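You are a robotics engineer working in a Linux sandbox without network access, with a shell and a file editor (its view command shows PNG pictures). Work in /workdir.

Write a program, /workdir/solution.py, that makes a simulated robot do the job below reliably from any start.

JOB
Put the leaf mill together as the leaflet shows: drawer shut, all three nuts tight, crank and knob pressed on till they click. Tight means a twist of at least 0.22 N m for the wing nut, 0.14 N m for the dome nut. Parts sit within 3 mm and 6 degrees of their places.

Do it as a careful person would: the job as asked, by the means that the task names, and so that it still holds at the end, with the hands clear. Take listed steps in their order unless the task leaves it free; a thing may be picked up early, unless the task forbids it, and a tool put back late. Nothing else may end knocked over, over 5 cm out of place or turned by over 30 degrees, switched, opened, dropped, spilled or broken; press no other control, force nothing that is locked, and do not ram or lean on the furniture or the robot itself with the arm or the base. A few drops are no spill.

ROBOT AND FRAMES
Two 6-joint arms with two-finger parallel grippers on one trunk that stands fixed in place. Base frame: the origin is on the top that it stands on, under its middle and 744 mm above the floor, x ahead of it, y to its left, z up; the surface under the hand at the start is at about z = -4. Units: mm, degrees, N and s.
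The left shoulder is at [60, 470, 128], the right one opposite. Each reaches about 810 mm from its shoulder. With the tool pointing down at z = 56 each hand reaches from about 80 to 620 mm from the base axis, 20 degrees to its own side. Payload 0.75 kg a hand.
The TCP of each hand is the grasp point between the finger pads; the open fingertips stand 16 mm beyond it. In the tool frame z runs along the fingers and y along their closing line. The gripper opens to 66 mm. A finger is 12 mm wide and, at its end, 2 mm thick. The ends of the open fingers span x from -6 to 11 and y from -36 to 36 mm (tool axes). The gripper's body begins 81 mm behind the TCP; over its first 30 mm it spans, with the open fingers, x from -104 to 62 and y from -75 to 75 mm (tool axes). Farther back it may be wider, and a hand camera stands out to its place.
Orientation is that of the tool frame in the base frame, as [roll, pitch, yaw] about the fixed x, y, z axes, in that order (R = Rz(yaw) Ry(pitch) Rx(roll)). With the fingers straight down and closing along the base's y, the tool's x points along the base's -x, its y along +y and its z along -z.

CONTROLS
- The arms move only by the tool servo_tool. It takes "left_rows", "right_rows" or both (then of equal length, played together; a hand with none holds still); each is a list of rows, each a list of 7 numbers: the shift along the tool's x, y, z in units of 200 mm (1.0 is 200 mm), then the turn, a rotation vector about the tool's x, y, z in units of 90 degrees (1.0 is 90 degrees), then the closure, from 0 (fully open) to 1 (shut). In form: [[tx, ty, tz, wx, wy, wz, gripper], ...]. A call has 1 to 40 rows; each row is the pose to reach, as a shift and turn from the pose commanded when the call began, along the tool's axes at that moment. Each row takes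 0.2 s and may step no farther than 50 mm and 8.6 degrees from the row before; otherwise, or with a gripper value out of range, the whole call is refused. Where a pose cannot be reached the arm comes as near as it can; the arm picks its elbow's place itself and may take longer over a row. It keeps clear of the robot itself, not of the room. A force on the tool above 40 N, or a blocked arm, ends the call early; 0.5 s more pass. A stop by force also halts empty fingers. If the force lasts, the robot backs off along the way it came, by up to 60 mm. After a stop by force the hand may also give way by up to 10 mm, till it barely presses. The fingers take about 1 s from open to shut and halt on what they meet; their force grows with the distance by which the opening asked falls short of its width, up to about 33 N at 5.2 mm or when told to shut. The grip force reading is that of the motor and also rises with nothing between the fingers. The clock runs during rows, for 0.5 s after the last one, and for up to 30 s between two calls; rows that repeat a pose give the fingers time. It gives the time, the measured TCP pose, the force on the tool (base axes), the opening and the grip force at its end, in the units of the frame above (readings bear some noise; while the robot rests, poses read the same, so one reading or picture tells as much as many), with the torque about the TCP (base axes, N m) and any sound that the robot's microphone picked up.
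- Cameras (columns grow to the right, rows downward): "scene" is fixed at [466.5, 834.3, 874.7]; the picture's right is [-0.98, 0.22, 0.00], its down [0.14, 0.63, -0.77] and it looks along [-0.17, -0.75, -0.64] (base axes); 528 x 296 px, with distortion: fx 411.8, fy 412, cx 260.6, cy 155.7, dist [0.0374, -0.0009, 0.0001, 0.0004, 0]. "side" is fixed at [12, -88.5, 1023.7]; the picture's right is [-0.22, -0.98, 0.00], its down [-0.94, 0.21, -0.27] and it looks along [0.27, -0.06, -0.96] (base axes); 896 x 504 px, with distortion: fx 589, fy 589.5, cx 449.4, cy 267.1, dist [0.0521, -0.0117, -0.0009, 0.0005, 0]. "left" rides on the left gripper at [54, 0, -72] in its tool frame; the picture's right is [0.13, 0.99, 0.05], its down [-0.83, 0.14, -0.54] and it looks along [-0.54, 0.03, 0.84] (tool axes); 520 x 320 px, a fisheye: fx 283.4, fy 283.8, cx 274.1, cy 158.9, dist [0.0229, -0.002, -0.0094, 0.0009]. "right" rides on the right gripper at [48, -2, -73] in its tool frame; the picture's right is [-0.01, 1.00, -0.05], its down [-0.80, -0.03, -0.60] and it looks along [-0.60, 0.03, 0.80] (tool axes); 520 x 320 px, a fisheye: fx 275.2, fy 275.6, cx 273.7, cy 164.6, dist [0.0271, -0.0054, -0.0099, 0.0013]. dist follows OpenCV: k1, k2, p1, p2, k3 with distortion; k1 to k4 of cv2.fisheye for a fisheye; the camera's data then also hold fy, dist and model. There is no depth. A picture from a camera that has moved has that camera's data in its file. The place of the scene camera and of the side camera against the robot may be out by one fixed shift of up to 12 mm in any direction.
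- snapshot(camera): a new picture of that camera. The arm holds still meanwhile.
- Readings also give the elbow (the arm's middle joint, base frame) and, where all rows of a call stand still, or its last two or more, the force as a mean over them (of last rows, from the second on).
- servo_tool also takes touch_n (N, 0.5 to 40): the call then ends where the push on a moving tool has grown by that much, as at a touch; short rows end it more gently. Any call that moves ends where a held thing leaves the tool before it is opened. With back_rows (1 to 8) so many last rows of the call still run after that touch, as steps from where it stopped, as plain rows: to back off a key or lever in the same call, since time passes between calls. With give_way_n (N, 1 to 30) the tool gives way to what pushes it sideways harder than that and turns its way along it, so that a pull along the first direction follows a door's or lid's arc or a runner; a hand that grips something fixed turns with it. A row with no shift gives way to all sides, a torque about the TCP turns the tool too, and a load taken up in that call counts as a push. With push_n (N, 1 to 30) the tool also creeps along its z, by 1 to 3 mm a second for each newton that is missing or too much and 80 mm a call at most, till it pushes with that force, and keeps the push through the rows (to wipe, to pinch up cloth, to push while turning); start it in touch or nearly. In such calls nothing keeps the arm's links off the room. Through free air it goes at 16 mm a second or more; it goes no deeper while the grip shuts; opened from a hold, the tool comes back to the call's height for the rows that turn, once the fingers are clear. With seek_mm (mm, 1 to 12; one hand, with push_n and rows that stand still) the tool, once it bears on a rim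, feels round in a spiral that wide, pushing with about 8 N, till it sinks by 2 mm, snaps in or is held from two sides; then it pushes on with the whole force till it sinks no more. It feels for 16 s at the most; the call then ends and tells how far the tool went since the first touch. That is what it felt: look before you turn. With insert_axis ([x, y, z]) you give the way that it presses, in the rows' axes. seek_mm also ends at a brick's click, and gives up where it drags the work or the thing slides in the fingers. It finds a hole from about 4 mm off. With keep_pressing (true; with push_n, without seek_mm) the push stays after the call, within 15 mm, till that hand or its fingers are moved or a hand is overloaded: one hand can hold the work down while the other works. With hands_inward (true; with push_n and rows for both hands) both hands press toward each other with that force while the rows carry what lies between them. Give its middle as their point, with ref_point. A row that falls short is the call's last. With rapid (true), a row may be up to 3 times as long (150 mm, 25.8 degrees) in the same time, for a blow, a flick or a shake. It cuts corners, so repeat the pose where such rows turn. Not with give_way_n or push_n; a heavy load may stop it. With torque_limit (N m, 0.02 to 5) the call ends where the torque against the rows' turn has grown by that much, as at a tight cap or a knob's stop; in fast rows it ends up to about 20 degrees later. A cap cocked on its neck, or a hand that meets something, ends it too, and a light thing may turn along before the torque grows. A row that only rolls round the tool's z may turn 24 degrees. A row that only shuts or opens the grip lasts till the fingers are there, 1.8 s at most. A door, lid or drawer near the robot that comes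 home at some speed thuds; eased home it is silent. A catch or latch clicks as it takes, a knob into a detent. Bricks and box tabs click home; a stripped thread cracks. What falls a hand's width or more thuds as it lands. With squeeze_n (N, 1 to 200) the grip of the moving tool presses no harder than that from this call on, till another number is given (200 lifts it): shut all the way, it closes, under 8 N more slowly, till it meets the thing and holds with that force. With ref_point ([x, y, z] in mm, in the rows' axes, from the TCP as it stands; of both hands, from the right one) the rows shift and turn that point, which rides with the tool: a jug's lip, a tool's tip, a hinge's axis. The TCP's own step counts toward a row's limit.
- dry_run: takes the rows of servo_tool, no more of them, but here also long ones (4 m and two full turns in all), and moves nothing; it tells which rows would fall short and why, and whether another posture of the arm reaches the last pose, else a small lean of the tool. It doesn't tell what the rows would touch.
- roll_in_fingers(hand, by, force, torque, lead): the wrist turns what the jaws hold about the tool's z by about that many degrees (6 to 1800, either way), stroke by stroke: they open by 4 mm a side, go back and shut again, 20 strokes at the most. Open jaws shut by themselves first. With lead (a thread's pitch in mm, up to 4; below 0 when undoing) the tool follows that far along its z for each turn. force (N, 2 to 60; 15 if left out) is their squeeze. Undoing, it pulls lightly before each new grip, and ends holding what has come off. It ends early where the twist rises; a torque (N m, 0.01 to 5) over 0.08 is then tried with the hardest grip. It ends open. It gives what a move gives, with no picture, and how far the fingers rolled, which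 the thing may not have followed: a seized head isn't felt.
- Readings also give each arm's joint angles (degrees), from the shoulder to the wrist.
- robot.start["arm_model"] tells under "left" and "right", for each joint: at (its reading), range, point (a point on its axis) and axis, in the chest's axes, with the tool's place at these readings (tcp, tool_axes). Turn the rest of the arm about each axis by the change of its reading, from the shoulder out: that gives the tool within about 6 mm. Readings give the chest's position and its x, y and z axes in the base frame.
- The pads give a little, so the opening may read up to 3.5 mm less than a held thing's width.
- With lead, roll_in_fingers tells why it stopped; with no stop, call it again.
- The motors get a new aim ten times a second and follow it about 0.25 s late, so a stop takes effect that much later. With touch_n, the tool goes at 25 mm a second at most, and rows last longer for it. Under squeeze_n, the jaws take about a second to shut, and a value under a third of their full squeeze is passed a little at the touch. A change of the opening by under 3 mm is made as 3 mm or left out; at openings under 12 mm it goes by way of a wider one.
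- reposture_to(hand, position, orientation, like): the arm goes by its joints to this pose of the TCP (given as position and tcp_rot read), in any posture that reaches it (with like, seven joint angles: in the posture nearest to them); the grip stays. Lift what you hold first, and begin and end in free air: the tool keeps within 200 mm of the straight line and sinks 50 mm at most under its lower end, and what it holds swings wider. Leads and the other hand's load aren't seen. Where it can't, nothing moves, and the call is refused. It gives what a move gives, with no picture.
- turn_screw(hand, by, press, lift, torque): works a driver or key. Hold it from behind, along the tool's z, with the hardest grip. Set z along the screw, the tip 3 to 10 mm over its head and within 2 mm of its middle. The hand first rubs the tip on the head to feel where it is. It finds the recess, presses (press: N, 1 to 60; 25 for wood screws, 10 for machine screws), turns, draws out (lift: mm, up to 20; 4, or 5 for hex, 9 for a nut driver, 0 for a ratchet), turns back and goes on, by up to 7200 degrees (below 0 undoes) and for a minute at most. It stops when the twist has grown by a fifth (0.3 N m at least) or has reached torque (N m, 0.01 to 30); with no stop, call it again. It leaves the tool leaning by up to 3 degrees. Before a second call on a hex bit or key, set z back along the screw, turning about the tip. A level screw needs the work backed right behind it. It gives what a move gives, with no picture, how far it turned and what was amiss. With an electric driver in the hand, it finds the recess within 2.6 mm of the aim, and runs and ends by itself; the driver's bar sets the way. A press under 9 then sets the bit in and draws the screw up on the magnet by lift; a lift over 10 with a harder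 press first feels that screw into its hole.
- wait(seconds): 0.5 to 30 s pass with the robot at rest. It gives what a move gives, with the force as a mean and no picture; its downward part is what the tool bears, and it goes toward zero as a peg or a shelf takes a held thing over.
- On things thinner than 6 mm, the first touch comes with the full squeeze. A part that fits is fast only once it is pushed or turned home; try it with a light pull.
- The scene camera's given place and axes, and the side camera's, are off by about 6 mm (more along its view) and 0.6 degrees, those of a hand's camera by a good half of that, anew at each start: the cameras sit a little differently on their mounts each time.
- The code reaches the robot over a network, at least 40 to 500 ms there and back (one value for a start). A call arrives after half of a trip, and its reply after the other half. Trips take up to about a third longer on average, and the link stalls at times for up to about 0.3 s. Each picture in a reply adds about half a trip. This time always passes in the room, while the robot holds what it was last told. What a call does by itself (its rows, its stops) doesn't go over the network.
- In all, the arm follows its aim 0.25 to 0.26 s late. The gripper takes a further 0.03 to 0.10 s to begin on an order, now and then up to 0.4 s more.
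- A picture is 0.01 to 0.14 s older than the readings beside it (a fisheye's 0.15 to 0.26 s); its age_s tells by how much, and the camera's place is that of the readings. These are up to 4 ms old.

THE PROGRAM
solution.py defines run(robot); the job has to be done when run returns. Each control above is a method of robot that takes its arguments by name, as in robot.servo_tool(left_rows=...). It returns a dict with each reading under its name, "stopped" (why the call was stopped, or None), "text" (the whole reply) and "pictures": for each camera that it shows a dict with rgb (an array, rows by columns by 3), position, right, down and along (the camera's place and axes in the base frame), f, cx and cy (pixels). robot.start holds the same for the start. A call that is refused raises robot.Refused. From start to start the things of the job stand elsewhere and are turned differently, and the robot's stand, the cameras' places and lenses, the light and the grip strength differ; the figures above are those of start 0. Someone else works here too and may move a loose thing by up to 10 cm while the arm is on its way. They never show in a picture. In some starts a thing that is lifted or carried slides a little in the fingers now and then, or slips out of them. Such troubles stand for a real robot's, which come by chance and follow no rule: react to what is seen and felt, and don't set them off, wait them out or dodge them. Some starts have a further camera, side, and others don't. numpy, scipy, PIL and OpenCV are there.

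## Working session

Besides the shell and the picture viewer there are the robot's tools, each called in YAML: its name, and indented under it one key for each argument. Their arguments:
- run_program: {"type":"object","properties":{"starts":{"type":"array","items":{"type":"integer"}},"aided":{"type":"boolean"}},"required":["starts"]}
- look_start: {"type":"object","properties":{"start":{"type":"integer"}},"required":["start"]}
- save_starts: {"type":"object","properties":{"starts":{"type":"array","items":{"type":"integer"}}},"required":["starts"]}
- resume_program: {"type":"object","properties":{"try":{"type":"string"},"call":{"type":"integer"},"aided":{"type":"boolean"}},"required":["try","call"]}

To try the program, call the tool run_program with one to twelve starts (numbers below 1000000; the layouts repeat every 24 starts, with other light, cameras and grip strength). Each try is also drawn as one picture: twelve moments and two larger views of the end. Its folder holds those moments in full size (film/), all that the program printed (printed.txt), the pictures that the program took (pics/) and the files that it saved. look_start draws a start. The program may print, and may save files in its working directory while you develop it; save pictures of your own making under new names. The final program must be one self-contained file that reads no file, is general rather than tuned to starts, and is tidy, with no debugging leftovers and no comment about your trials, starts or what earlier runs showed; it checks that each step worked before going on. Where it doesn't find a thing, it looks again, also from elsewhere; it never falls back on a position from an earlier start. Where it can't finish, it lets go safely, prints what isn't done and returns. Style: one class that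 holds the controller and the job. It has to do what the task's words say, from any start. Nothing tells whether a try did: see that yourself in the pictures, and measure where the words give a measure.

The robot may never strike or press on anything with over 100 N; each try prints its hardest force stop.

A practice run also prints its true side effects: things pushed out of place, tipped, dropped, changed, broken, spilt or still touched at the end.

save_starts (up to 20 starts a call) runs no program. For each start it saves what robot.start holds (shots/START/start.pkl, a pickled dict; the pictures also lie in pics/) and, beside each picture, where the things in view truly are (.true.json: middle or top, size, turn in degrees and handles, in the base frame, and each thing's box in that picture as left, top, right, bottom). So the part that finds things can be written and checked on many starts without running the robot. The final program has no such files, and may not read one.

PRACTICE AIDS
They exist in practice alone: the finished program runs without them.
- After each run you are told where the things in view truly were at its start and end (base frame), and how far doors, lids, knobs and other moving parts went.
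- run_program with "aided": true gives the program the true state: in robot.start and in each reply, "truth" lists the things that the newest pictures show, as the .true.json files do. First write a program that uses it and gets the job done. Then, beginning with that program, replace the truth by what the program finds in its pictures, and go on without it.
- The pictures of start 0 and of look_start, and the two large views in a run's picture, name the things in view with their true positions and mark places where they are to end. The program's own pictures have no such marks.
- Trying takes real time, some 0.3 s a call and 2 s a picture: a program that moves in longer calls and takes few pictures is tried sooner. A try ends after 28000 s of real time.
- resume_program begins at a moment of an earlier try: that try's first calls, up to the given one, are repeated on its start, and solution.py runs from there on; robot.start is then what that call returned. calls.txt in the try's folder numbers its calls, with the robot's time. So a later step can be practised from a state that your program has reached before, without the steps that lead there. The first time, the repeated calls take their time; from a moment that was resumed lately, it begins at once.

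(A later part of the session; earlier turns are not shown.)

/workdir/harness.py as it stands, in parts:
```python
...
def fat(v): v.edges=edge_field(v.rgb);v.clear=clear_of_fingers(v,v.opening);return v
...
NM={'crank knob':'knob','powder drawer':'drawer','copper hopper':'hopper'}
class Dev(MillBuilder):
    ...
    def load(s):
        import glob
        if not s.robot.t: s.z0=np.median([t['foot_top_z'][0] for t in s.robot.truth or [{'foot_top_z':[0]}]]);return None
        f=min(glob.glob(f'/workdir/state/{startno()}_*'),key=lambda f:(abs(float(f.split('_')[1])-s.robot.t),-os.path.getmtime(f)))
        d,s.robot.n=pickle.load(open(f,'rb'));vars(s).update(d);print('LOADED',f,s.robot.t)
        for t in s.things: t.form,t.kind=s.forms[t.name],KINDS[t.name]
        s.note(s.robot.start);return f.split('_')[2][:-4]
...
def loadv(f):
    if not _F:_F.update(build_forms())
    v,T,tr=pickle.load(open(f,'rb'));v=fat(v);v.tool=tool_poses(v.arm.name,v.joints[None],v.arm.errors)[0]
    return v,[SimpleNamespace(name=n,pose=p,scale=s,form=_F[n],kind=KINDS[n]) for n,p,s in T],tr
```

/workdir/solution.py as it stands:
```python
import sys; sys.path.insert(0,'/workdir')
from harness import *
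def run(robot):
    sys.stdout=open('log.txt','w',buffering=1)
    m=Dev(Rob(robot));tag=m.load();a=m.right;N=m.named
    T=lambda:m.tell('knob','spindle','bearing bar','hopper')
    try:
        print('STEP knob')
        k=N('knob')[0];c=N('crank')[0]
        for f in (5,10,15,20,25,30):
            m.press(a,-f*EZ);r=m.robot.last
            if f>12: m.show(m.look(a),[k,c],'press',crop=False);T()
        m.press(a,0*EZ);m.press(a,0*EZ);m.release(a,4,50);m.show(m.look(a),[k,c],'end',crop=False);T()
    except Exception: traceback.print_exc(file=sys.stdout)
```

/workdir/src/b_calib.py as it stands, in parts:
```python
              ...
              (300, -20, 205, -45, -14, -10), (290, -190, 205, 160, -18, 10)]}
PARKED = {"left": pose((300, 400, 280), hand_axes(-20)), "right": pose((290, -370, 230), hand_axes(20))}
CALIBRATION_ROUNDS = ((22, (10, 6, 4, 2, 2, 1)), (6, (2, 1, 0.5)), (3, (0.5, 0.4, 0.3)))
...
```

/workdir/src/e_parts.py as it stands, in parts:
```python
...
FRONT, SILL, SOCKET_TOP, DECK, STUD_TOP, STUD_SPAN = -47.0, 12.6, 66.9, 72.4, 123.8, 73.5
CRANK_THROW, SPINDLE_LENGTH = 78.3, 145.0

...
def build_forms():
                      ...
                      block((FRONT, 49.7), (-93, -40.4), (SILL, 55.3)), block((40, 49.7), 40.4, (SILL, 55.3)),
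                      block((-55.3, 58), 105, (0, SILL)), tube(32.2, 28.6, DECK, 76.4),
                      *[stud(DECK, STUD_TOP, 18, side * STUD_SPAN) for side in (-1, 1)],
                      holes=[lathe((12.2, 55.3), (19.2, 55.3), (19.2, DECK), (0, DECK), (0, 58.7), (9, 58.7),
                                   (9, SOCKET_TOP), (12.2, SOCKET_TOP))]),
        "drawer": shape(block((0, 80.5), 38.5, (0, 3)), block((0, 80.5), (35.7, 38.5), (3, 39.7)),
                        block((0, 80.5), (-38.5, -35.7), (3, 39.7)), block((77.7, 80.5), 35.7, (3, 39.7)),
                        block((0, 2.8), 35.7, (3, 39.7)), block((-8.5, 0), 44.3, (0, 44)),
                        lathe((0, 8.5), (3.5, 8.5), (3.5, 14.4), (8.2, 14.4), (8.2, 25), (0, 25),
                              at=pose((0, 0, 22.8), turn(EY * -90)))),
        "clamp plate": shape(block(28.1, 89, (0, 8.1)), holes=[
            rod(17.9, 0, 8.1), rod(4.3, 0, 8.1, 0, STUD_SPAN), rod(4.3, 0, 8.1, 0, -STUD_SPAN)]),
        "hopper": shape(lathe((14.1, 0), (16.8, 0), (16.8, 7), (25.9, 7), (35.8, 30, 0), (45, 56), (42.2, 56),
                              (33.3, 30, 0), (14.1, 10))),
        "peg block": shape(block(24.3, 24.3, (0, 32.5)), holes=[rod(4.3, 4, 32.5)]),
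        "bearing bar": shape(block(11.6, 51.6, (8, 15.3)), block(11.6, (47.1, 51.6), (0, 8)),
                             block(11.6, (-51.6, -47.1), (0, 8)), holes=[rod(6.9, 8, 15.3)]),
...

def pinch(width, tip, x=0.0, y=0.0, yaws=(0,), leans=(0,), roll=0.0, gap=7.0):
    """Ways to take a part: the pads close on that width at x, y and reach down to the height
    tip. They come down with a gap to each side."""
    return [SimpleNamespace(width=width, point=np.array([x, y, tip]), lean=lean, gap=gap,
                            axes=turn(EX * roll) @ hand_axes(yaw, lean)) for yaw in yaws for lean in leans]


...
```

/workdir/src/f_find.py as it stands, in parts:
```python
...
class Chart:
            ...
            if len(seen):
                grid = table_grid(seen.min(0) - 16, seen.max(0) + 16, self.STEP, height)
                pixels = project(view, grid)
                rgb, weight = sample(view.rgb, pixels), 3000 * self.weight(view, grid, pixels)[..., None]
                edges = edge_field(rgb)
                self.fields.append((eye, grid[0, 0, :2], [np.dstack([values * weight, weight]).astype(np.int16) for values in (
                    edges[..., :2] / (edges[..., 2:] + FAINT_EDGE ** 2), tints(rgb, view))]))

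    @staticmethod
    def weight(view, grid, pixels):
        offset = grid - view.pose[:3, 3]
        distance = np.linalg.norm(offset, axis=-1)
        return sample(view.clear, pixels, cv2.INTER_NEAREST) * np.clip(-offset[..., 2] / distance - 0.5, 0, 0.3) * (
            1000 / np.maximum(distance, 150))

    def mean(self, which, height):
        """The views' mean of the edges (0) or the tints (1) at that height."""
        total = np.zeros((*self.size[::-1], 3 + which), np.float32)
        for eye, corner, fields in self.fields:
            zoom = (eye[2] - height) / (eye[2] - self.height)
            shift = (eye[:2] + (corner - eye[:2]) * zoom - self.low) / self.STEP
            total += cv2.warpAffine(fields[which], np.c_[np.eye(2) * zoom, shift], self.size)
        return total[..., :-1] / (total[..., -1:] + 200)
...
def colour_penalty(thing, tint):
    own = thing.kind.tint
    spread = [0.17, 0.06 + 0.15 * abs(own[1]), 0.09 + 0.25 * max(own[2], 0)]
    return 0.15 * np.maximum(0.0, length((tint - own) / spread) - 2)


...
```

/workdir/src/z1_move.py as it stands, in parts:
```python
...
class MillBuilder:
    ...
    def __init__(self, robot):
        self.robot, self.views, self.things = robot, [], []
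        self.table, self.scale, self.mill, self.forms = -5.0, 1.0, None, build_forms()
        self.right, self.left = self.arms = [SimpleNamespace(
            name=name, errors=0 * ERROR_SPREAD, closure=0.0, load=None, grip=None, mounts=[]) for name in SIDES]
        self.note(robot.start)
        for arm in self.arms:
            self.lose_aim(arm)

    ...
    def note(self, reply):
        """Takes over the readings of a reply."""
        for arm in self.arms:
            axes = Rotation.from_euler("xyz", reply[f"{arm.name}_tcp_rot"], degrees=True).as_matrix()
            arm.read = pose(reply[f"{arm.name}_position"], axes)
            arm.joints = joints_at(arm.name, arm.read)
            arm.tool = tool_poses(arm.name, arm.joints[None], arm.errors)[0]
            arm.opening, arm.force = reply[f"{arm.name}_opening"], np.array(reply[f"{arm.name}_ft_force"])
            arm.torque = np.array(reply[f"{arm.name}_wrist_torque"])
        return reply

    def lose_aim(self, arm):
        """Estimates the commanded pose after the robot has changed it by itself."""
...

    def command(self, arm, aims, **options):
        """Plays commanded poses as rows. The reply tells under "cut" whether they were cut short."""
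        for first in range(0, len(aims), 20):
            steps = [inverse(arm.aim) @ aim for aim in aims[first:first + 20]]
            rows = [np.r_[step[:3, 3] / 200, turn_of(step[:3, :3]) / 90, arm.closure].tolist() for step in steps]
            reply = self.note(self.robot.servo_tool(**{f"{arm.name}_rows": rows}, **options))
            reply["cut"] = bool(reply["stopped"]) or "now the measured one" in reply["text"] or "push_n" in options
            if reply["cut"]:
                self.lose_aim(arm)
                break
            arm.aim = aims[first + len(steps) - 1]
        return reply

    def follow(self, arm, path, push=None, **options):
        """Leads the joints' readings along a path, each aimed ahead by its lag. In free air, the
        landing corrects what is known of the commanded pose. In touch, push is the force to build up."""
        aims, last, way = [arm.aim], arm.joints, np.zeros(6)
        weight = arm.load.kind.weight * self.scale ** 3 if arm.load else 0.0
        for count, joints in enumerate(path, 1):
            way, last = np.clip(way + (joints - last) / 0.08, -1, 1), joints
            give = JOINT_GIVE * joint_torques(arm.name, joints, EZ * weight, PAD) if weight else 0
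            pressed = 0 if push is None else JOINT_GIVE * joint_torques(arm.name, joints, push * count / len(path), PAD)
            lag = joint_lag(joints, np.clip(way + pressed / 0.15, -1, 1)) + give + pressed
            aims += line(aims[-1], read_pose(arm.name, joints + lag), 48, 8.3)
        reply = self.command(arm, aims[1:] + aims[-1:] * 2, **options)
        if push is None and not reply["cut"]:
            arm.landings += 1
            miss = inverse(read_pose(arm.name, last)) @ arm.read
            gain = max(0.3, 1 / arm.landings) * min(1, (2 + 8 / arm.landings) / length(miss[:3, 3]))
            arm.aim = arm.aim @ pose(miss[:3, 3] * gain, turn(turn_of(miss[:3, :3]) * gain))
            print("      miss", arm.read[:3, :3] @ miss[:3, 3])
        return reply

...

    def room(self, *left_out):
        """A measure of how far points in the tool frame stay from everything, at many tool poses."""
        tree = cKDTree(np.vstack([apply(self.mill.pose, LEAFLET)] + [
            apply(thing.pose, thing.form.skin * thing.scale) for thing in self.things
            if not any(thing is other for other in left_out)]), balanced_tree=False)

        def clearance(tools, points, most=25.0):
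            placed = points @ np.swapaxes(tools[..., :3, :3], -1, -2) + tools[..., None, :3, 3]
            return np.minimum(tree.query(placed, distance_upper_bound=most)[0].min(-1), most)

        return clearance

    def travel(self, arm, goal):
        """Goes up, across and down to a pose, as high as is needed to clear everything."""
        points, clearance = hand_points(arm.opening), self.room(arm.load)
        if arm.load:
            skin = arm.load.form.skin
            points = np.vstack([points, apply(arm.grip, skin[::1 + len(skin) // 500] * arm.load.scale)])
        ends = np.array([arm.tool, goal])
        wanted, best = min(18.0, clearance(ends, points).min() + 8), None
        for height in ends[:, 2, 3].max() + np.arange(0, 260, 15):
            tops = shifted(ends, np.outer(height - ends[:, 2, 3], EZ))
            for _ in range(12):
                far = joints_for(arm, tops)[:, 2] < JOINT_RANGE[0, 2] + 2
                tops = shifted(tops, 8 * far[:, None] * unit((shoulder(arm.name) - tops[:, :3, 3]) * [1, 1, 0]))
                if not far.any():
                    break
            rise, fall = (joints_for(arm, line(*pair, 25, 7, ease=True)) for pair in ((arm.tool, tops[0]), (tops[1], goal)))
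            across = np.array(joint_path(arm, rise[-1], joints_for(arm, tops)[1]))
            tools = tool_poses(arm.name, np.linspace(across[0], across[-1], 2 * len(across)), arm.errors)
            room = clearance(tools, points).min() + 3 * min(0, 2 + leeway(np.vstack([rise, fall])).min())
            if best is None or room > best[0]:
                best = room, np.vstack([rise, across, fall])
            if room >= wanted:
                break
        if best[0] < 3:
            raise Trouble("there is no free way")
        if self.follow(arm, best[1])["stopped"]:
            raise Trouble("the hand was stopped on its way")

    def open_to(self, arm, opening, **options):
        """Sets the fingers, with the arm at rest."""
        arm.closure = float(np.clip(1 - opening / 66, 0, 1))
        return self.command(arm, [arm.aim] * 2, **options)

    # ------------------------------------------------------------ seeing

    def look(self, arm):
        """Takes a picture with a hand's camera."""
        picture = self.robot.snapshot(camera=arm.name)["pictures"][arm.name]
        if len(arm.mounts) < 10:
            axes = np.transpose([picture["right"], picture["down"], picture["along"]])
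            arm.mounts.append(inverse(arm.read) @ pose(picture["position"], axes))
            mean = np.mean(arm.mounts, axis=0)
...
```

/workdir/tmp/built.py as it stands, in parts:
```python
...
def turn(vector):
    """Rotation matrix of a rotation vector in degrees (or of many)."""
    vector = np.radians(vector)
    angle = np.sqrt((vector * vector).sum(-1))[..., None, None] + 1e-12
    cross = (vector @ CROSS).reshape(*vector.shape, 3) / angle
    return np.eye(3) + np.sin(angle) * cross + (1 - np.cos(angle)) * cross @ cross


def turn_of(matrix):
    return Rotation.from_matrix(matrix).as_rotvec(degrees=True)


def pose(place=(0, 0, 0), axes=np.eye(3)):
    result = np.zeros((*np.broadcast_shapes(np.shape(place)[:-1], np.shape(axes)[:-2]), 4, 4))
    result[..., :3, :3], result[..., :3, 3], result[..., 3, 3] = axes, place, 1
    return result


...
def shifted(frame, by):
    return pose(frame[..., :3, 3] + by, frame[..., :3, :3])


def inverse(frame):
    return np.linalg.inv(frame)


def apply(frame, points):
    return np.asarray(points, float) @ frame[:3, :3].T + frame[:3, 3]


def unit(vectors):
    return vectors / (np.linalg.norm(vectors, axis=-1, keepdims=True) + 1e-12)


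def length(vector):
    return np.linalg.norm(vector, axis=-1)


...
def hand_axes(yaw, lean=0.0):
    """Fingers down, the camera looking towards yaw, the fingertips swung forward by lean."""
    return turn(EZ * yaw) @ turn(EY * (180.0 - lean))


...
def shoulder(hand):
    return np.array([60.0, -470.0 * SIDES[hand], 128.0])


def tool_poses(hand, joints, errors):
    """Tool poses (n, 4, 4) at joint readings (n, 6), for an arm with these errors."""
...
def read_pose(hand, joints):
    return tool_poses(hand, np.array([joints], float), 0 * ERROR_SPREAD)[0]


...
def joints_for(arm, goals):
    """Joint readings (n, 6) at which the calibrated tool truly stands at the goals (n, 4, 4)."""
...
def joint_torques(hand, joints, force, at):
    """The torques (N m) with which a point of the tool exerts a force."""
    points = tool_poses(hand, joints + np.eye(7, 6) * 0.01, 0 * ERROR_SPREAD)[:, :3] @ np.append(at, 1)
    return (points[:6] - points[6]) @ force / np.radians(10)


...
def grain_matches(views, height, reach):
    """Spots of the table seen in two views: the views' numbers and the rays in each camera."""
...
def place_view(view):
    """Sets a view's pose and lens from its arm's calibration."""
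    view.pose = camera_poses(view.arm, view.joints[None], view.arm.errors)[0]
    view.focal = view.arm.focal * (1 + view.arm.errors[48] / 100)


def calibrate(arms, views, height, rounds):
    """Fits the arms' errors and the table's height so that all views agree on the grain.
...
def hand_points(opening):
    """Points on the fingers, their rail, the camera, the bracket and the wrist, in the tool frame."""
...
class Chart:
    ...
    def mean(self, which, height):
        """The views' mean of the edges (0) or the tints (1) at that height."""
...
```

View /workdir/tmp/a.png

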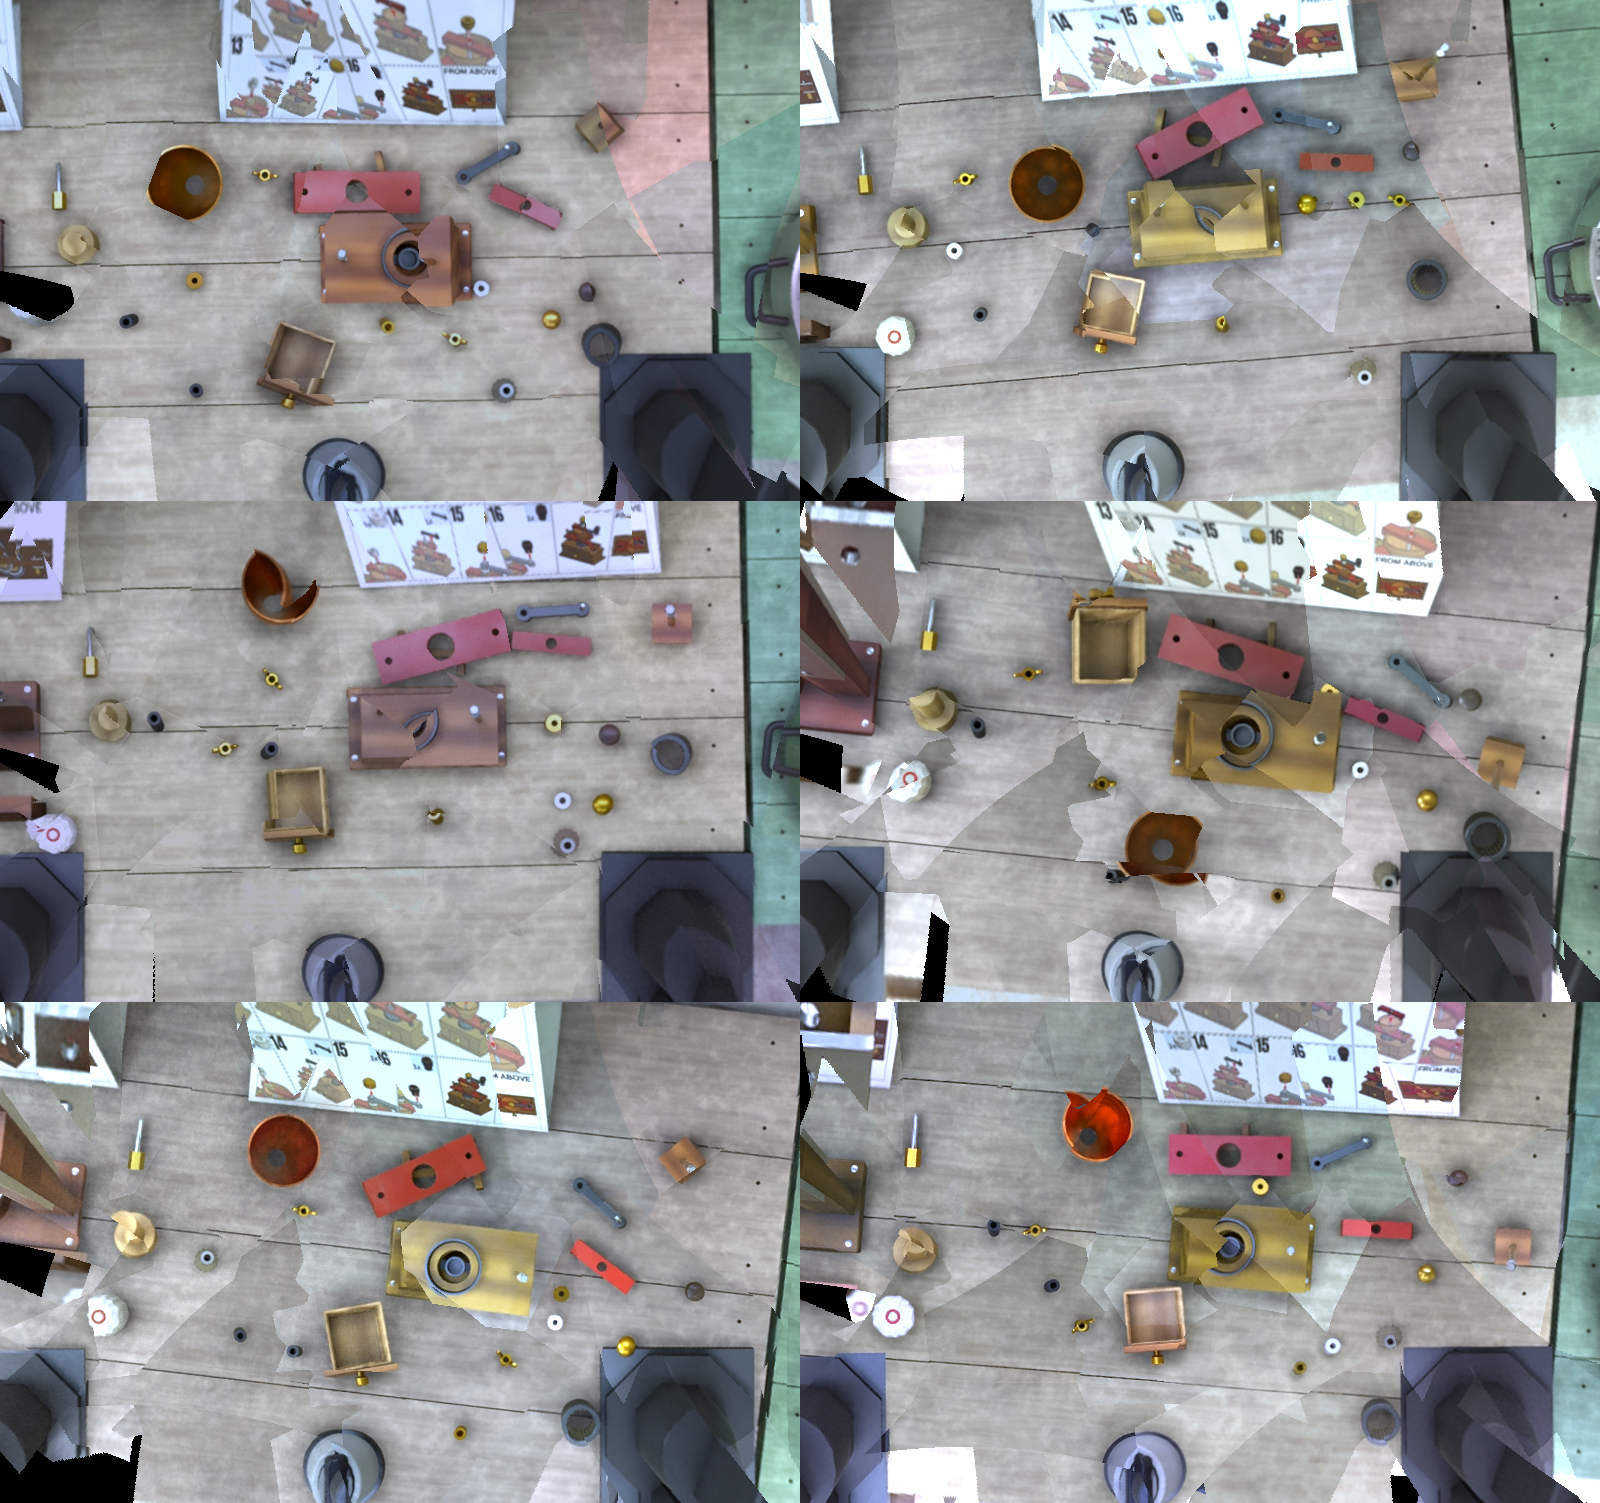

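```bash
cd /workdir
python3 - <<'E'
from harness import *
for s in range(24):
    T=pickle.load(open(f'data/survey{s}.pkl','rb'))[3];z=np.median([t['foot_top_z'][0] for t in T])
    o=[(t['name'],t['centre'][:2],t['foot_top_z'][0]-z,t['tilt'],round(length(t['centre'][:2]-shoulder('right')[:2]))) for t in T if length(t['centre'][:2]-shoulder('right')[:2])<175]
    if o:print(s,*[f'{a} {b} dz{c} t{d} r{e}' for a,b,c,d,e in o])
E
grep -l "robot's body" runs/*/log.txt runs/*/printed.txt | head
```

```text
1 ring burr [186.0, -364.0] dz0.0 t0 r165
2 ring burr [215.0, -473.0] dz0.0 t0 r155
4 ring burr [212.0, -445.0] dz0.0 t0 r154
6 ring burr [201.0, -398.0] dz0.0 t0 r158
8 cone burr [213.0, -387.0] dz0.0 t0 r174 ring burr [103.0, -334.0] dz0.0 t0 r143
11 ring burr [206.0, -404.0] dz0.0 t0 r160
12 cone burr [134.0, -342.0] dz0.0 t0 r148 ring burr [196.0, -478.0] dz0.0 t0 r136
14 ring burr [216.0, -501.0] dz0.0 t0 r159
15 cone burr [166.0, -356.0] dz0.0 t0 r156 ring burr [73.0, -316.0] dz0.0 t0 r155 dome nut [206.0, -420.0] dz0.0 t0 r154
16 ring burr [92.0, -301.0] dz0.0 t0 r172
18 ring burr [70.0, -332.0] dz0.0 t0 r138 dome nut [171.0, -397.0] dz0.0 t0 r133
19 ring burr [216.0, -448.0] dz0.0 t0 r158 nylon collar [172.0, -348.0] dz0.0 t0 r166
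20 ring burr [138.0, -322.0] dz0.0 t0 r167
21 ring burr [72.0, -330.0] dz0.0 t0 r141
22 ring burr [171.0, -350.0] dz0.0 t0 r163
23 ring burr [158.0, -368.0] dz0.0 t0 r141
```

```bash
cd /workdir && ls runs/021*; head -c 2500 runs/021_start*/log.txt; ls runs/021_start*/*.py
```

```text
calls.txt
dry.pkl
film
film.png
grip.pkl
log.txt
pics
printed.txt
solution.py
LOADED /workdir/state/6_189.1_found.pkl 189.1
  #82 195s r 20  [284.2, -373.5, 230.1] [-179.7, -1.6, -160.3] F [2.0, 0.7, 0.5] Tz 0.01 o 66.1 0.1 
  #83 196s r 1  [284.3, -373.5, 230.1] [-179.7, -1.6, -160.3] F [1.8, 0.1, 0.8] Tz -0.02 o 66.1 0.0 
      miss [-0.92  1.4   0.92]
  #84 215s l 20  [260.4, 29.9, 310.2] [-179.7, 55.8, 112.9] F [0.9, -0.6, 1.6] Tz -0.01 o 66.1 0.1 
  #85 216s l 3  [260.6, 29.8, 310.3] [-179.8, 55.9, 112.8] F [0.3, 0.4, 1.0] Tz 0.01 o 66.1 0.0 
      miss [-0.51  0.89 -0.66]
  #86 220s r 15  [298.9, -67.9, 227.4] [-178.4, -1.1, -156.4] F [-2.0, -4.3, -1.6] Tz -0.03 o 66.1 0.2 
      miss [-1.76 -1.17 -0.27]
  #87 221s r 2  [298.9, -67.9, 227.5] [-178.4, -1.1, -156.4] F [-1.8, -3.0, -1.1] Tz 0.0 o 66.1 0.2 
  #89 222s r 3  [299.3, -66.3, 227.9] [-178.4, -1.4, -155.8] F [-2.1, -2.3, -0.5] Tz -0.03 o 16.0 0.0 
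      miss [-1.35  0.42  0.24]
  #90 223s r 2  [299.3, -66.3, 227.9] [-178.4, -1.4, -155.8] F [-1.5, -1.6, -2.0] Tz -0.01 o 16.0 0.1 
  #92 226s r 10  [300.3, -66.4, 228.0] [-179.9, -2.0, -110.8] F [-1.0, 0.0, -0.8] Tz 0.04 o 16.0 0.1 
      miss [-0.32  0.3   0.37]
  #93 227s r 2  [300.3, -66.4, 228.0] [-179.9, -2.0, -110.8] F [0.4, 0.6, -0.7] Tz -0.03 o 16.0 0.0 
  #95 230s r 10  [301.5, -66.5, 228.3] [178.9, -1.6, -66.2] F [2.5, 4.2, 2.0] Tz 0.0 o 16.0 0.0 
      miss [0.91 0.18 0.61]
  #96 230s r 2  [301.5, -66.5, 228.3] [178.9, -1.6, -66.2] F [2.4, 5.1, 1.6] Tz 0.02 o 16.0 0.1 
  #98 232s r 3  [300.6, -66.0, 227.8] [178.7, -1.3, -65.8] F [2.2, 2.0, 1.3] Tz 0.0 o 66.1 0.0 
      miss [0.01 0.69 0.11]
  #99 233s r 2  [300.6, -66.0, 227.8] [178.7, -1.3, -65.8] F [1.6, 3.4, 0.3] Tz 0.03 o 66.1 0.1 
  #101 238s r 20  [300.6, -67.7, 226.3] [-177.7, 0.2, 160.7] F [2.4, 4.1, 1.4] Tz 0.01 o 15.6 0.2 
  #102 239s r 3  [300.5, -67.8, 226.4] [-177.6, 0.3, 159.3] F [0.4, 2.6, 0.7] Tz 0.0 o 15.6 0.1 
      miss [-0.17 -1.08 -1.35]
  #103 240s r 2  [300.5, -67.8, 226.4] [-177.6, 0.3, 159.3] F [1.2, 2.6, -1.4] Tz -0.02 o 15.6 0.1 
  #105 243s r 11  [301.9, -65.3, 228.7] [-179.2, 1.3, 114.0] F [0.0, 0.5, -1.3] Tz 0.02 o 15.6 0.1 
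      miss [1.23 1.42 0.85]
  #106 244s r 2  [301.9, -65.3, 228.7] [-179.2, 1.3, 114.0] F [-0.4, 0.1, -1.5] Tz 0.01 o 15.6 0.0 
  #108 245s r 3  [300.2, -67.4, 227.2] [-178.5, 1.7, 113.7] F [2.5, 4.4, 1.5] Tz -0.03 o 66.1 0.1 
      miss [-0.47 -0.67 -0.66]
  #109 246s r 2  [300.2, -67.5, 227.2] [-178.5, 1.7, 113.7] F [2.6, 4.7, 1.8] Tz 0.01 o 66.1 0.1 
runs/021_start6/solution.py
```

```bash
cd /workdir && grep -n -B6 -A8 dry_run runs/021_start6/solution.py | cut -c1-220; python3 - <<'E'
import pickle
D=pickle.load(open('/workdir/runs/021_start6/dry.pkl','rb'));print(type(D),len(D));
L=list(D.items()) if isinstance(D,dict) else D
for x in L[:2]+L[-1:]: print(str(x)[:900])
E
```

```text
12-            g=pose(p,hand_axes(rng.uniform(-180,180),rng.choice([0,0,20,35,-15])))
13-            j=joints_at('right',g)
14-            if leeway(j)<3: continue
15-            js=np.linspace(a.joints,joints_at('right',shifted(g,EZ*120)),4)[1:]
16-            P=[read_pose('right',q) for q in js]+[g]
17-            rows=[np.r_[s[:3,3]/200,turn_of(s[:3,:3])/90,0].tolist() for s in [inverse(a.aim)@q for q in P]]
18:            try: t=robot.dry_run(right_rows=rows)['text']
19-            except Exception as e: t='REF '+str(e)
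20-            R.append((g,t))
21-        pickle.dump(R,open('dry.pkl','wb'))
22-        c=np.array([300,-60,230.])
23-        ax=hand_axes(-66,55);m.travel(l,pose(c+EZ*85-ax@[-60,0,75],ax))
24-        for yaw,op in ((24,66),(24,16),(69,16),(114,16),(114,66),(-21,16),(-66,16),(-66,66)):
25-            a.closure=1-op/66;m.swing(a,pose(c,hand_axes(yaw)));m.open_to(a,op)
26-            out.append((slim2(m.look(l)),a.tool,a.opening))
<class 'list'> 150
(array([[-9.29866021e-01, -2.70684404e-01, -2.49156850e-01,
         1.93266885e+02],
       [-2.61461057e-01,  9.62668143e-01, -7.00582790e-02,
        -2.94450948e+02],
       [ 2.58819045e-01,  0.00000000e+00, -9.65925826e-01,
         3.32374140e+01],
       [ 0.00000000e+00,  0.00000000e+00,  0.00000000e+00,
         1.00000000e+00]]), 'every row is in reach')
(array([[ 5.87094723e-01, -7.80806317e-01, -2.13685004e-01,
         1.06705938e+02],
       [-7.33717934e-01, -6.24773155e-01,  2.67051488e-01,
        -2.52091238e+02],
       [-3.42020143e-01,  0.00000000e+00, -9.39692621e-01,
         1.50684625e+01],
       [ 0.00000000e+00,  0.00000000e+00,  0.00000000e+00,
         1.00000000e+00]]), 'every row is in reach')
(array([[-5.72157917e-01, -8.20143474e-01, -5.72138713e-13,
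         2.12726565e+02],
       [-8.20143474e-01,  5.72157917e-01, -8.20115946e-13,
        -4.16750010e+02],
       [ 9.99966436e-13,  0.00000000e+00, -1.00000000e+00,
         2.92607831e+01],
       [ 0.00000000e+00,  0.00000000e+00,  0.00000000e+00,
         1.00000000e+00]]), "right hand would fall short: row 4 (row 4: the arm would meet the robot's body; short by 19.0 mm and 0.0 degrees; no clear posture reaches the last pose from here; it does with the tool turned by [-12.0, 9.0, 0.0] degrees about the base axes)")
```

```bash
cd /workdir && cat > tmp/d3.py <<'E'
import sys;sys.path.insert(0,'/workdir')
from harness import *
import glob
arms,table,views,T=pickle.load(open(f'data/survey6.pkl','rb'));[fat(v) for v in views]
A={a.name:a for a in arms};low=[];pairs=[]
for r in ('020','022','030','032','033','034'):
    fs=sorted(glob.glob(f'runs/{r}_start6/v*.pkl'))
    for f in fs:
        v,th,tr=loadv(f)
        if 'pre' in f: old=v.arm.errors;pre=v;low.append(v);v.old=old;v.arm=A[v.arm.name];place_view(v)
        if 'held' in f or 'hover' in f:
            t=th[0];x=[x for x in tr if NM.get(x['name'],x['name'])==t.name and length(x['centre']-t.pose[:3,3])<80]
            if not x: continue
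            v.tz=x[0]['centre'][2];v.c=np.array(x[0]['centre'])
            if 'held' in f: held=v
            else: pairs.append((t.name,held,v))
def ev(e): 
    d=np.array([(b.tz-a.tz)-np.diff(tool_poses('right',np.array([a.joints,b.joints]),e)[:,2,3])[0] for n,a,b in pairs]);return d,d.mean().round(2),d.std().round(2)
print([p[0] for p in pairs],len(low))
print('run  ',*ev(pairs[-1][1].arm.errors));print('surv ',*ev(A['right'].errors),table)
t0=time.process_time()
print(calibrate(arms,views+low,table,CALIBRATION_ROUNDS[2:]),time.process_time()-t0)
print('low  ',*ev(A['right'].errors))
p,_=grain_matches(views+low,table,3);print(np.bincount(p.ravel()))
E
python3 tmp/d3.py
```

```text
['drawer', 'foot bearing', 'spindle', 'cone burr', 'ring burr', 'spacer', 'spacer', 'clamp plate', 'wing nut', 'wing nut', 'hopper', 'bearing bar', 'flanged bush', 'nylon collar', 'crank', 'dome nut', 'knob'] 27
run   [-0.72 -0.46 -0.49 -3.19 -1.18  0.12  0.42 -0.39  0.08  0.28 -2.57 -0.91 -1.35 -1.15 -0.28 -1.11 -1.58] -0.85 0.94
surv  [-1.27  0.56 -0.53 -1.14  0.66  0.57  0.71 -0.09  0.7   0.59 -1.94  0.04 -0.17  0.11  0.08  0.28 -0.49] -0.08 0.75 -4.357532852201347
(np.float64(-4.190583952364921), 0.36375148106413485) 6.183852204999999
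low   [-1.22  0.39 -0.25 -1.72  0.2   0.38  0.47 -0.25  0.49  0.34 -2.24 -0.14 -0.55 -0.24  0.03  0.03 -0.74] -0.3 0.76
[ 405  263  806  975  635  723  649  616  630  735  747  719  533  438  645   20   20  606  516  897  494  490  688  476  599  845 1060  726  662  742  109   97  320   49   15    0   97  125  132  126    0  112  105
   77  103  101   91   75   75  100   57   64  108  200  637  645  638]
```

```bash
cd /workdir && cat >> tmp/d3.py <<'E'
e0=[a.errors.copy() for a in arms];rng=np.random.default_rng(1)
lows=[v for v in low if v.tool[2,3]<120]
for use in (0,1):
  R=[]
  for k in range(4):
    for a,e in zip(arms,e0): a.errors=e.copy()
    V=[v for v in views if rng.random()<.7]+([v for v in lows if rng.random()<.6] if use else [])
    for v in V: place_view(v)
    calibrate(arms,V,table,CALIBRATION_ROUNDS[2:]);R.append(ev(A['right'].errors)[0])
  print(use,np.std(R,0),np.mean(R,1))
E
python3 tmp/d3.py | tail -2
```

```text
0 [0.19 0.2  0.38 0.31 0.28 0.14 0.22 0.23 0.2  0.23 0.17 0.15 0.27 0.26 0.17 0.27 0.15] [-0.39 -0.25 -0.29 -0.05]
1 [0.03 0.09 0.11 0.14 0.16 0.02 0.05 0.07 0.05 0.05 0.04 0.05 0.06 0.07 0.09 0.11 0.06] [-0.34 -0.33 -0.25 -0.25]
```

```bash
cd /workdir && cp -r src tmp/src_v1
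python3 - <<'E'
import re
p='src/e_parts.py';s=open(p).read()
a=s.index('def pinch(');
s=s[:a]+'''def pinch(width, tip, x=0.0, y=0.0, yaws=(0,), leans=(0,), roll=0.0, gap=7.0, spare=False):
    """Ways to take a part: the pads close on that width at x, y and reach down to the height
    tip. They come down with a gap to each side. A spare way serves only to move it about."""
    return [SimpleNamespace(width=width, point=np.array([x, y, tip]), lean=lean, gap=gap, spare=spare,
                            axes=turn(EX * roll) @ hand_axes(yaw, lean)) for yaw in yaws for lean in leans]


def round_pinch(width, tip, yaws=(0,), gap=7.0):
    """From above, or aslant where something is in the way."""
    return pinch(width, tip, yaws=yaws, gap=gap) + pinch(width, tip, yaws=yaws, leans=(-20, 20, 35), gap=5, spare=True)


def hand_on(grasp, scale):
    """The tool's pose in the frame of the part that it takes."""
    corner = abs(grasp.axes[2] * [5.5, 0, 4]).sum()
    return pose(grasp.point * scale + EZ * corner - grasp.axes @ (PAD - 4 * EZ), grasp.axes)


def fingertips(yaw, lean=0.0):
    """The tool's pose with the middle between the fingertips at the origin."""
    return pose(axes=hand_axes(yaw, lean)) @ pose(-PAD)


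def kind(tint, period=0, grasps=(), count=1):
    """tint: the colour against the table's. period: the turn after which it looks the same, 0 if round."""
    return SimpleNamespace(tint=np.array(tint), period=period, grasps=list(grasps), count=count, shiny=tint is BRASS)


BRASS, GLARE, RED, WOOD = (-0.5, 0.15, 0.75), (0.3, -0.08, 0.1), (-0.37, 0.57, -0.16), (-0.38, 0.14, 0.2)
KINDS = {
    "base": kind(WOOD, 360),
    "drawer": kind(WOOD, 360, [grasp for y in (-17, 17) for grasp in pinch(11.3, 22, -2.85, y, (90, -90), (0, 20, -20))]),
    "clamp plate": kind(RED, 180, pinch(56.2, 1.5, yaws=(90,), leans=(24, 30), gap=4)
                        + pinch(11, 0.5, 22.6, yaws=(90, -90), gap=5, spare=True)),
    "hopper": kind((-1.2, 0.55, 0.62), 0, pinch(5.8, 41, y=39.7, yaws=(0, 180), roll=-18)),
    "peg block": kind(WOOD, 90),
    "bearing bar": kind(RED, 180, round_pinch(23.2, 5, (90,))
                        + pinch(23.2, 9.5, y=-40, yaws=(90,), leans=(0, 20), gap=5, spare=True)),
    "crank": kind((-0.46, -0.11, -0.2), 360, round_pinch(20.8, 2.5, (90, -90))
                  + pinch(14, 2.5, y=-40, yaws=(90, -90), spare=True)),
    "ring burr": kind((-0.7, -0.06, -0.14), 0, pinch(54, 14, leans=(26, 31, 36), gap=5)
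                      + pinch(7.5, 14, y=23.3, yaws=(0, 180), gap=5, spare=True)),
    "cone burr": kind((-0.35, -0.03, -0.04), 0, pinch(18.6, 17.5, leans=(26, 32)) + pinch(18.6, 18, spare=True)),
    "spacer": kind((-0.9, -0.06, -0.16), 0, round_pinch(17.2, 14), count=2),
    "knob": kind((-0.75, 0.12, -0.14), 0, round_pinch(27.4, 16, (90,))),
    "nylon collar": kind((0.35, -0.08, -0.2), 0, round_pinch(21.2, 3)),
    "dome nut": kind(BRASS, 0, round_pinch(25.8, 3)),
    "foot bearing": kind(BRASS, 0, round_pinch(16.8, 14, gap=5)),
    "flanged bush": kind(BRASS, 0, round_pinch(22.8, 7.5)),
    "wing nut": kind(BRASS, 180, round_pinch(15.8, 3, (90,)), count=2),
    "spindle": kind((-0.3, 0.0, 0.0), 0, pinch(7, 85))}


def step(name, z, y=0.0, stops=(), tight=0.0, force=5.0, period=None):
    """A step of the leaflet: the part's foot goes to y, z in the mill. On the way down it first meets
    something at the first of the stops, and the others are heights where it may have caught.
    The last mm are tight and take the force. period: the turns that are as good at the goal."""
    return SimpleNamespace(name=name, y=y, z=z, stops=stops, tight=tight, force=force, thing=None, tries=0,
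                           period=KINDS[name].period if period is None else period)


DOWN_STUD, DOWN_SPINDLE = (STUD_TOP, 120, 115, 110, 105, 100), (207.3, 203, 198, 193, 188)
STEPS = [
    step("drawer", SILL, stops=(SILL + 25,)),
    step("foot bearing", 58.7, stops=(SOCKET_TOP,), tight=4.2, force=26),
    step("spindle", SPINDLE_FOOT, stops=(82.1, 78, 73, 68), force=7),
    step("cone burr", 82.1, stops=(*DOWN_SPINDLE, 183, 178, 173)),
    step("ring burr", DECK, stops=(207.3, 203, 82), tight=3, force=24),
    *[step("spacer", DECK, side * STUD_SPAN, (*DOWN_STUD, 95)) for side in (1, -1)],
    step("clamp plate", 99.5, stops=(207.3, 203, 127, *DOWN_STUD[1:-1])),
    *[step("wing nut", 107.7, side * STUD_SPAN, DOWN_STUD[:2], tight=8.2, period=0) for side in (1, -1)],
    step("hopper", 100.6, stops=(207.3, 203, 111, 103.6)),
    step("bearing bar", 148.9, stops=(199.3, 195, 190, 160, 153)),
    step("flanged bush", 157.8, stops=(*DOWN_SPINDLE, 167), tight=2.5, force=20),
    step("nylon collar", 172.1, stops=DOWN_SPINDLE, force=8),
    step("crank", CRANK_FOOT, stops=DOWN_SPINDLE[:-1], tight=4.5, force=28),
    step("dome nut", CRANK_TOP, stops=DOWN_SPINDLE[:1], tight=8.5),
    step("knob", CRANK_TOP, -CRANK_THROW, (215.5, 211.5, 206.5, 202), tight=4.5, force=30, period=180)]

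# The leaflet leans behind the mill; these points, in the mill's frame, keep the hands off it.
LEAFLET = np.array([(200 + 0.55 * z, y, z) for y in np.arange(-255, 230, 6.0) for z in np.arange(0, 290, 6.0)])
'''
s=s.replace("CRANK_THROW, SPINDLE_LENGTH = 78.3, 145.0","SPINDLE_FOOT, SPINDLE_LENGTH, CRANK_FOOT, CRANK_TOP, CRANK_THROW = 62.4, 145.0, 184.1, 195.0, 78.3")
s=s.replace("(3.5, 14.4), (8.2, 14.4), (8.2, 25), (0, 25)","(3.5, 13), (8.3, 16), (8.3, 25), (6.5, 26.5), (0, 26.5)")
open(p,'w').write(s)

p='src/f_find.py';s=open(p).read()
s=s.replace('''    return 0.15 * np.maximum(0.0, length((tint - own) / spread) - 2)''','''    odd, to_glare = (tint - own) / spread, (GLARE - own) / spread
    glare = np.clip(odd @ to_glare / (to_glare @ to_glare), 0, float(thing.kind.shiny))
    return 0.15 * np.maximum(0.0, length(odd - np.multiply.outer(glare, to_glare)) - 2) + 0.12 * glare''')
open(p,'w').write(s)

p='src/b_calib.py';s=open(p).read()
s=s.replace('pose((290, -370, 230), hand_axes(20))','pose((300, -470, 270), hand_axes(10))')
open(p,'w').write(s)

p='src/z1_move.py';s=open(p).read()
s=s[:s.index("    # ------------------------------------------------------------ seeing")].rstrip('\n')+'\n'
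s=s.replace('''        self.robot, self.views, self.things = robot, [], []
''','''        self.robot, self.things, self.clicked = robot, [], False
        self.steps = [SimpleNamespace(**vars(step)) for step in STEPS]
''')
s=s.replace('''            arm.torque = np.array(reply[f"{arm.name}_wrist_torque"])
''','''            arm.torque = np.array(reply[f"{arm.name}_wrist_torque"])
        heard = reply.get("text", "").partition("heard:")[2]
        self.clicked |= "snap" in heard or "click" in heard
''')
s=s.replace('''        weight = arm.load.kind.weight * self.scale ** 3 if arm.load else 0.0
''','').replace('''            give = JOINT_GIVE * joint_torques(arm.name, joints, EZ * weight, PAD) if weight else 0
''','').replace(" + give + pressed"," + pressed")
s=s.replace('''miss[:3, 3])
        return reply''','''miss[:3, 3]) #D
        return reply''')
s=s.replace('''    def room(self, *left_out):
        """A measure of how far points in the tool frame stay from everything, at many tool poses."""
        tree = cKDTree(np.vstack([apply(self.mill.pose, LEAFLET)] + [
            apply(thing.pose, thing.form.skin * thing.scale) for thing in self.things
            if not any(thing is other for other in left_out)]), balanced_tree=False)
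''','''    def room(self, left_out=None):
        """A measure of how far points in the tool frame stay from everything, at many tool poses."""
        tree = cKDTree(np.vstack([apply(self.mill.pose, LEAFLET)] + [
            apply(thing.pose, thing.form.skin * thing.scale) for thing in self.things if thing is not left_out]),
            balanced_tree=False)
''')
s=s.replace('''    def travel(self''','''    def is_allowed(self, arm, tool):
        """Whether the robot lets the hand go that near to its own body."""
        own = [shoulder(arm.name)[:2], (0, 0)]
        gaps = [length(apply(tool, hand_points(66))[:, :2] - middle).min() for middle in own]
        if min(gaps) > 135:
            return True
        nearer = shifted(tool, 5 * unit(np.append(own[np.argmin(gaps)] - tool[:2, 3], 0)))
        joints = joints_for(arm, [shifted(nearer, EZ * height) for height in (100, 50, 0)])
        path = [read_pose(arm.name, angles) for angles in (*np.linspace(arm.joints, joints[0], 4)[1:], *joints[1:])]
        text = self.robot.dry_run(**self.rows(arm, path))["text"]
        return not any(f"row {number}:" in text for number in (4, 5))

    def travel(self''')
s=s.replace('''    def command(self''','''    @staticmethod
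    def rows(arm, aims):
        moves = [inverse(arm.aim) @ aim for aim in aims]
        return {f"{arm.name}_rows": [np.r_[move[:3, 3] / 200, turn_of(move[:3, :3]) / 90, arm.closure].tolist()
                                     for move in moves]}

    def command(self''')
s=s.replace('''            steps = [inverse(arm.aim) @ aim for aim in aims[first:first + 20]]
            rows = [np.r_[step[:3, 3] / 200, turn_of(step[:3, :3]) / 90, arm.closure].tolist() for step in steps]
            reply = self.note(self.robot.servo_tool(**{f"{arm.name}_rows": rows}, **options))
            reply["cut"] = bool(reply["stopped"]) or "now the measured one" in reply["text"] or "push_n" in options
''','''            reply = self.note(self.robot.servo_tool(**self.rows(arm, aims[first:first + 20]), **options))
            reply["cut"] = bool(reply["stopped"]) or "now the measured one" in reply["text"]
''').replace("arm.aim = aims[first + len(steps) - 1]","arm.aim = aims[:first + 20][-1]")
open(p,'w').write(s)
E
python3 - <<'E'
import pickle,re,collections
D=pickle.load(open('/workdir/runs/021_start6/dry.pkl','rb'))
print(collections.Counter(re.sub(r'short by.*?degrees','',t)[:110] for _,t in D).most_common(8))
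E
```

```text
[('every row is in reach', 75), ("right hand would fall short: row 4 (row 4: the arm would meet the robot's body; ; no clear posture reaches the", 64), ('right hand would fall short: row 3, 4 (row 3: joint 6 at its end (1 is at the shoulder); ; another posture of ', 7), ('right hand would fall short: row 3, 4 (row 3: joint 6 at its end (1 is at the shoulder); ; no clear posture re', 4)]
```

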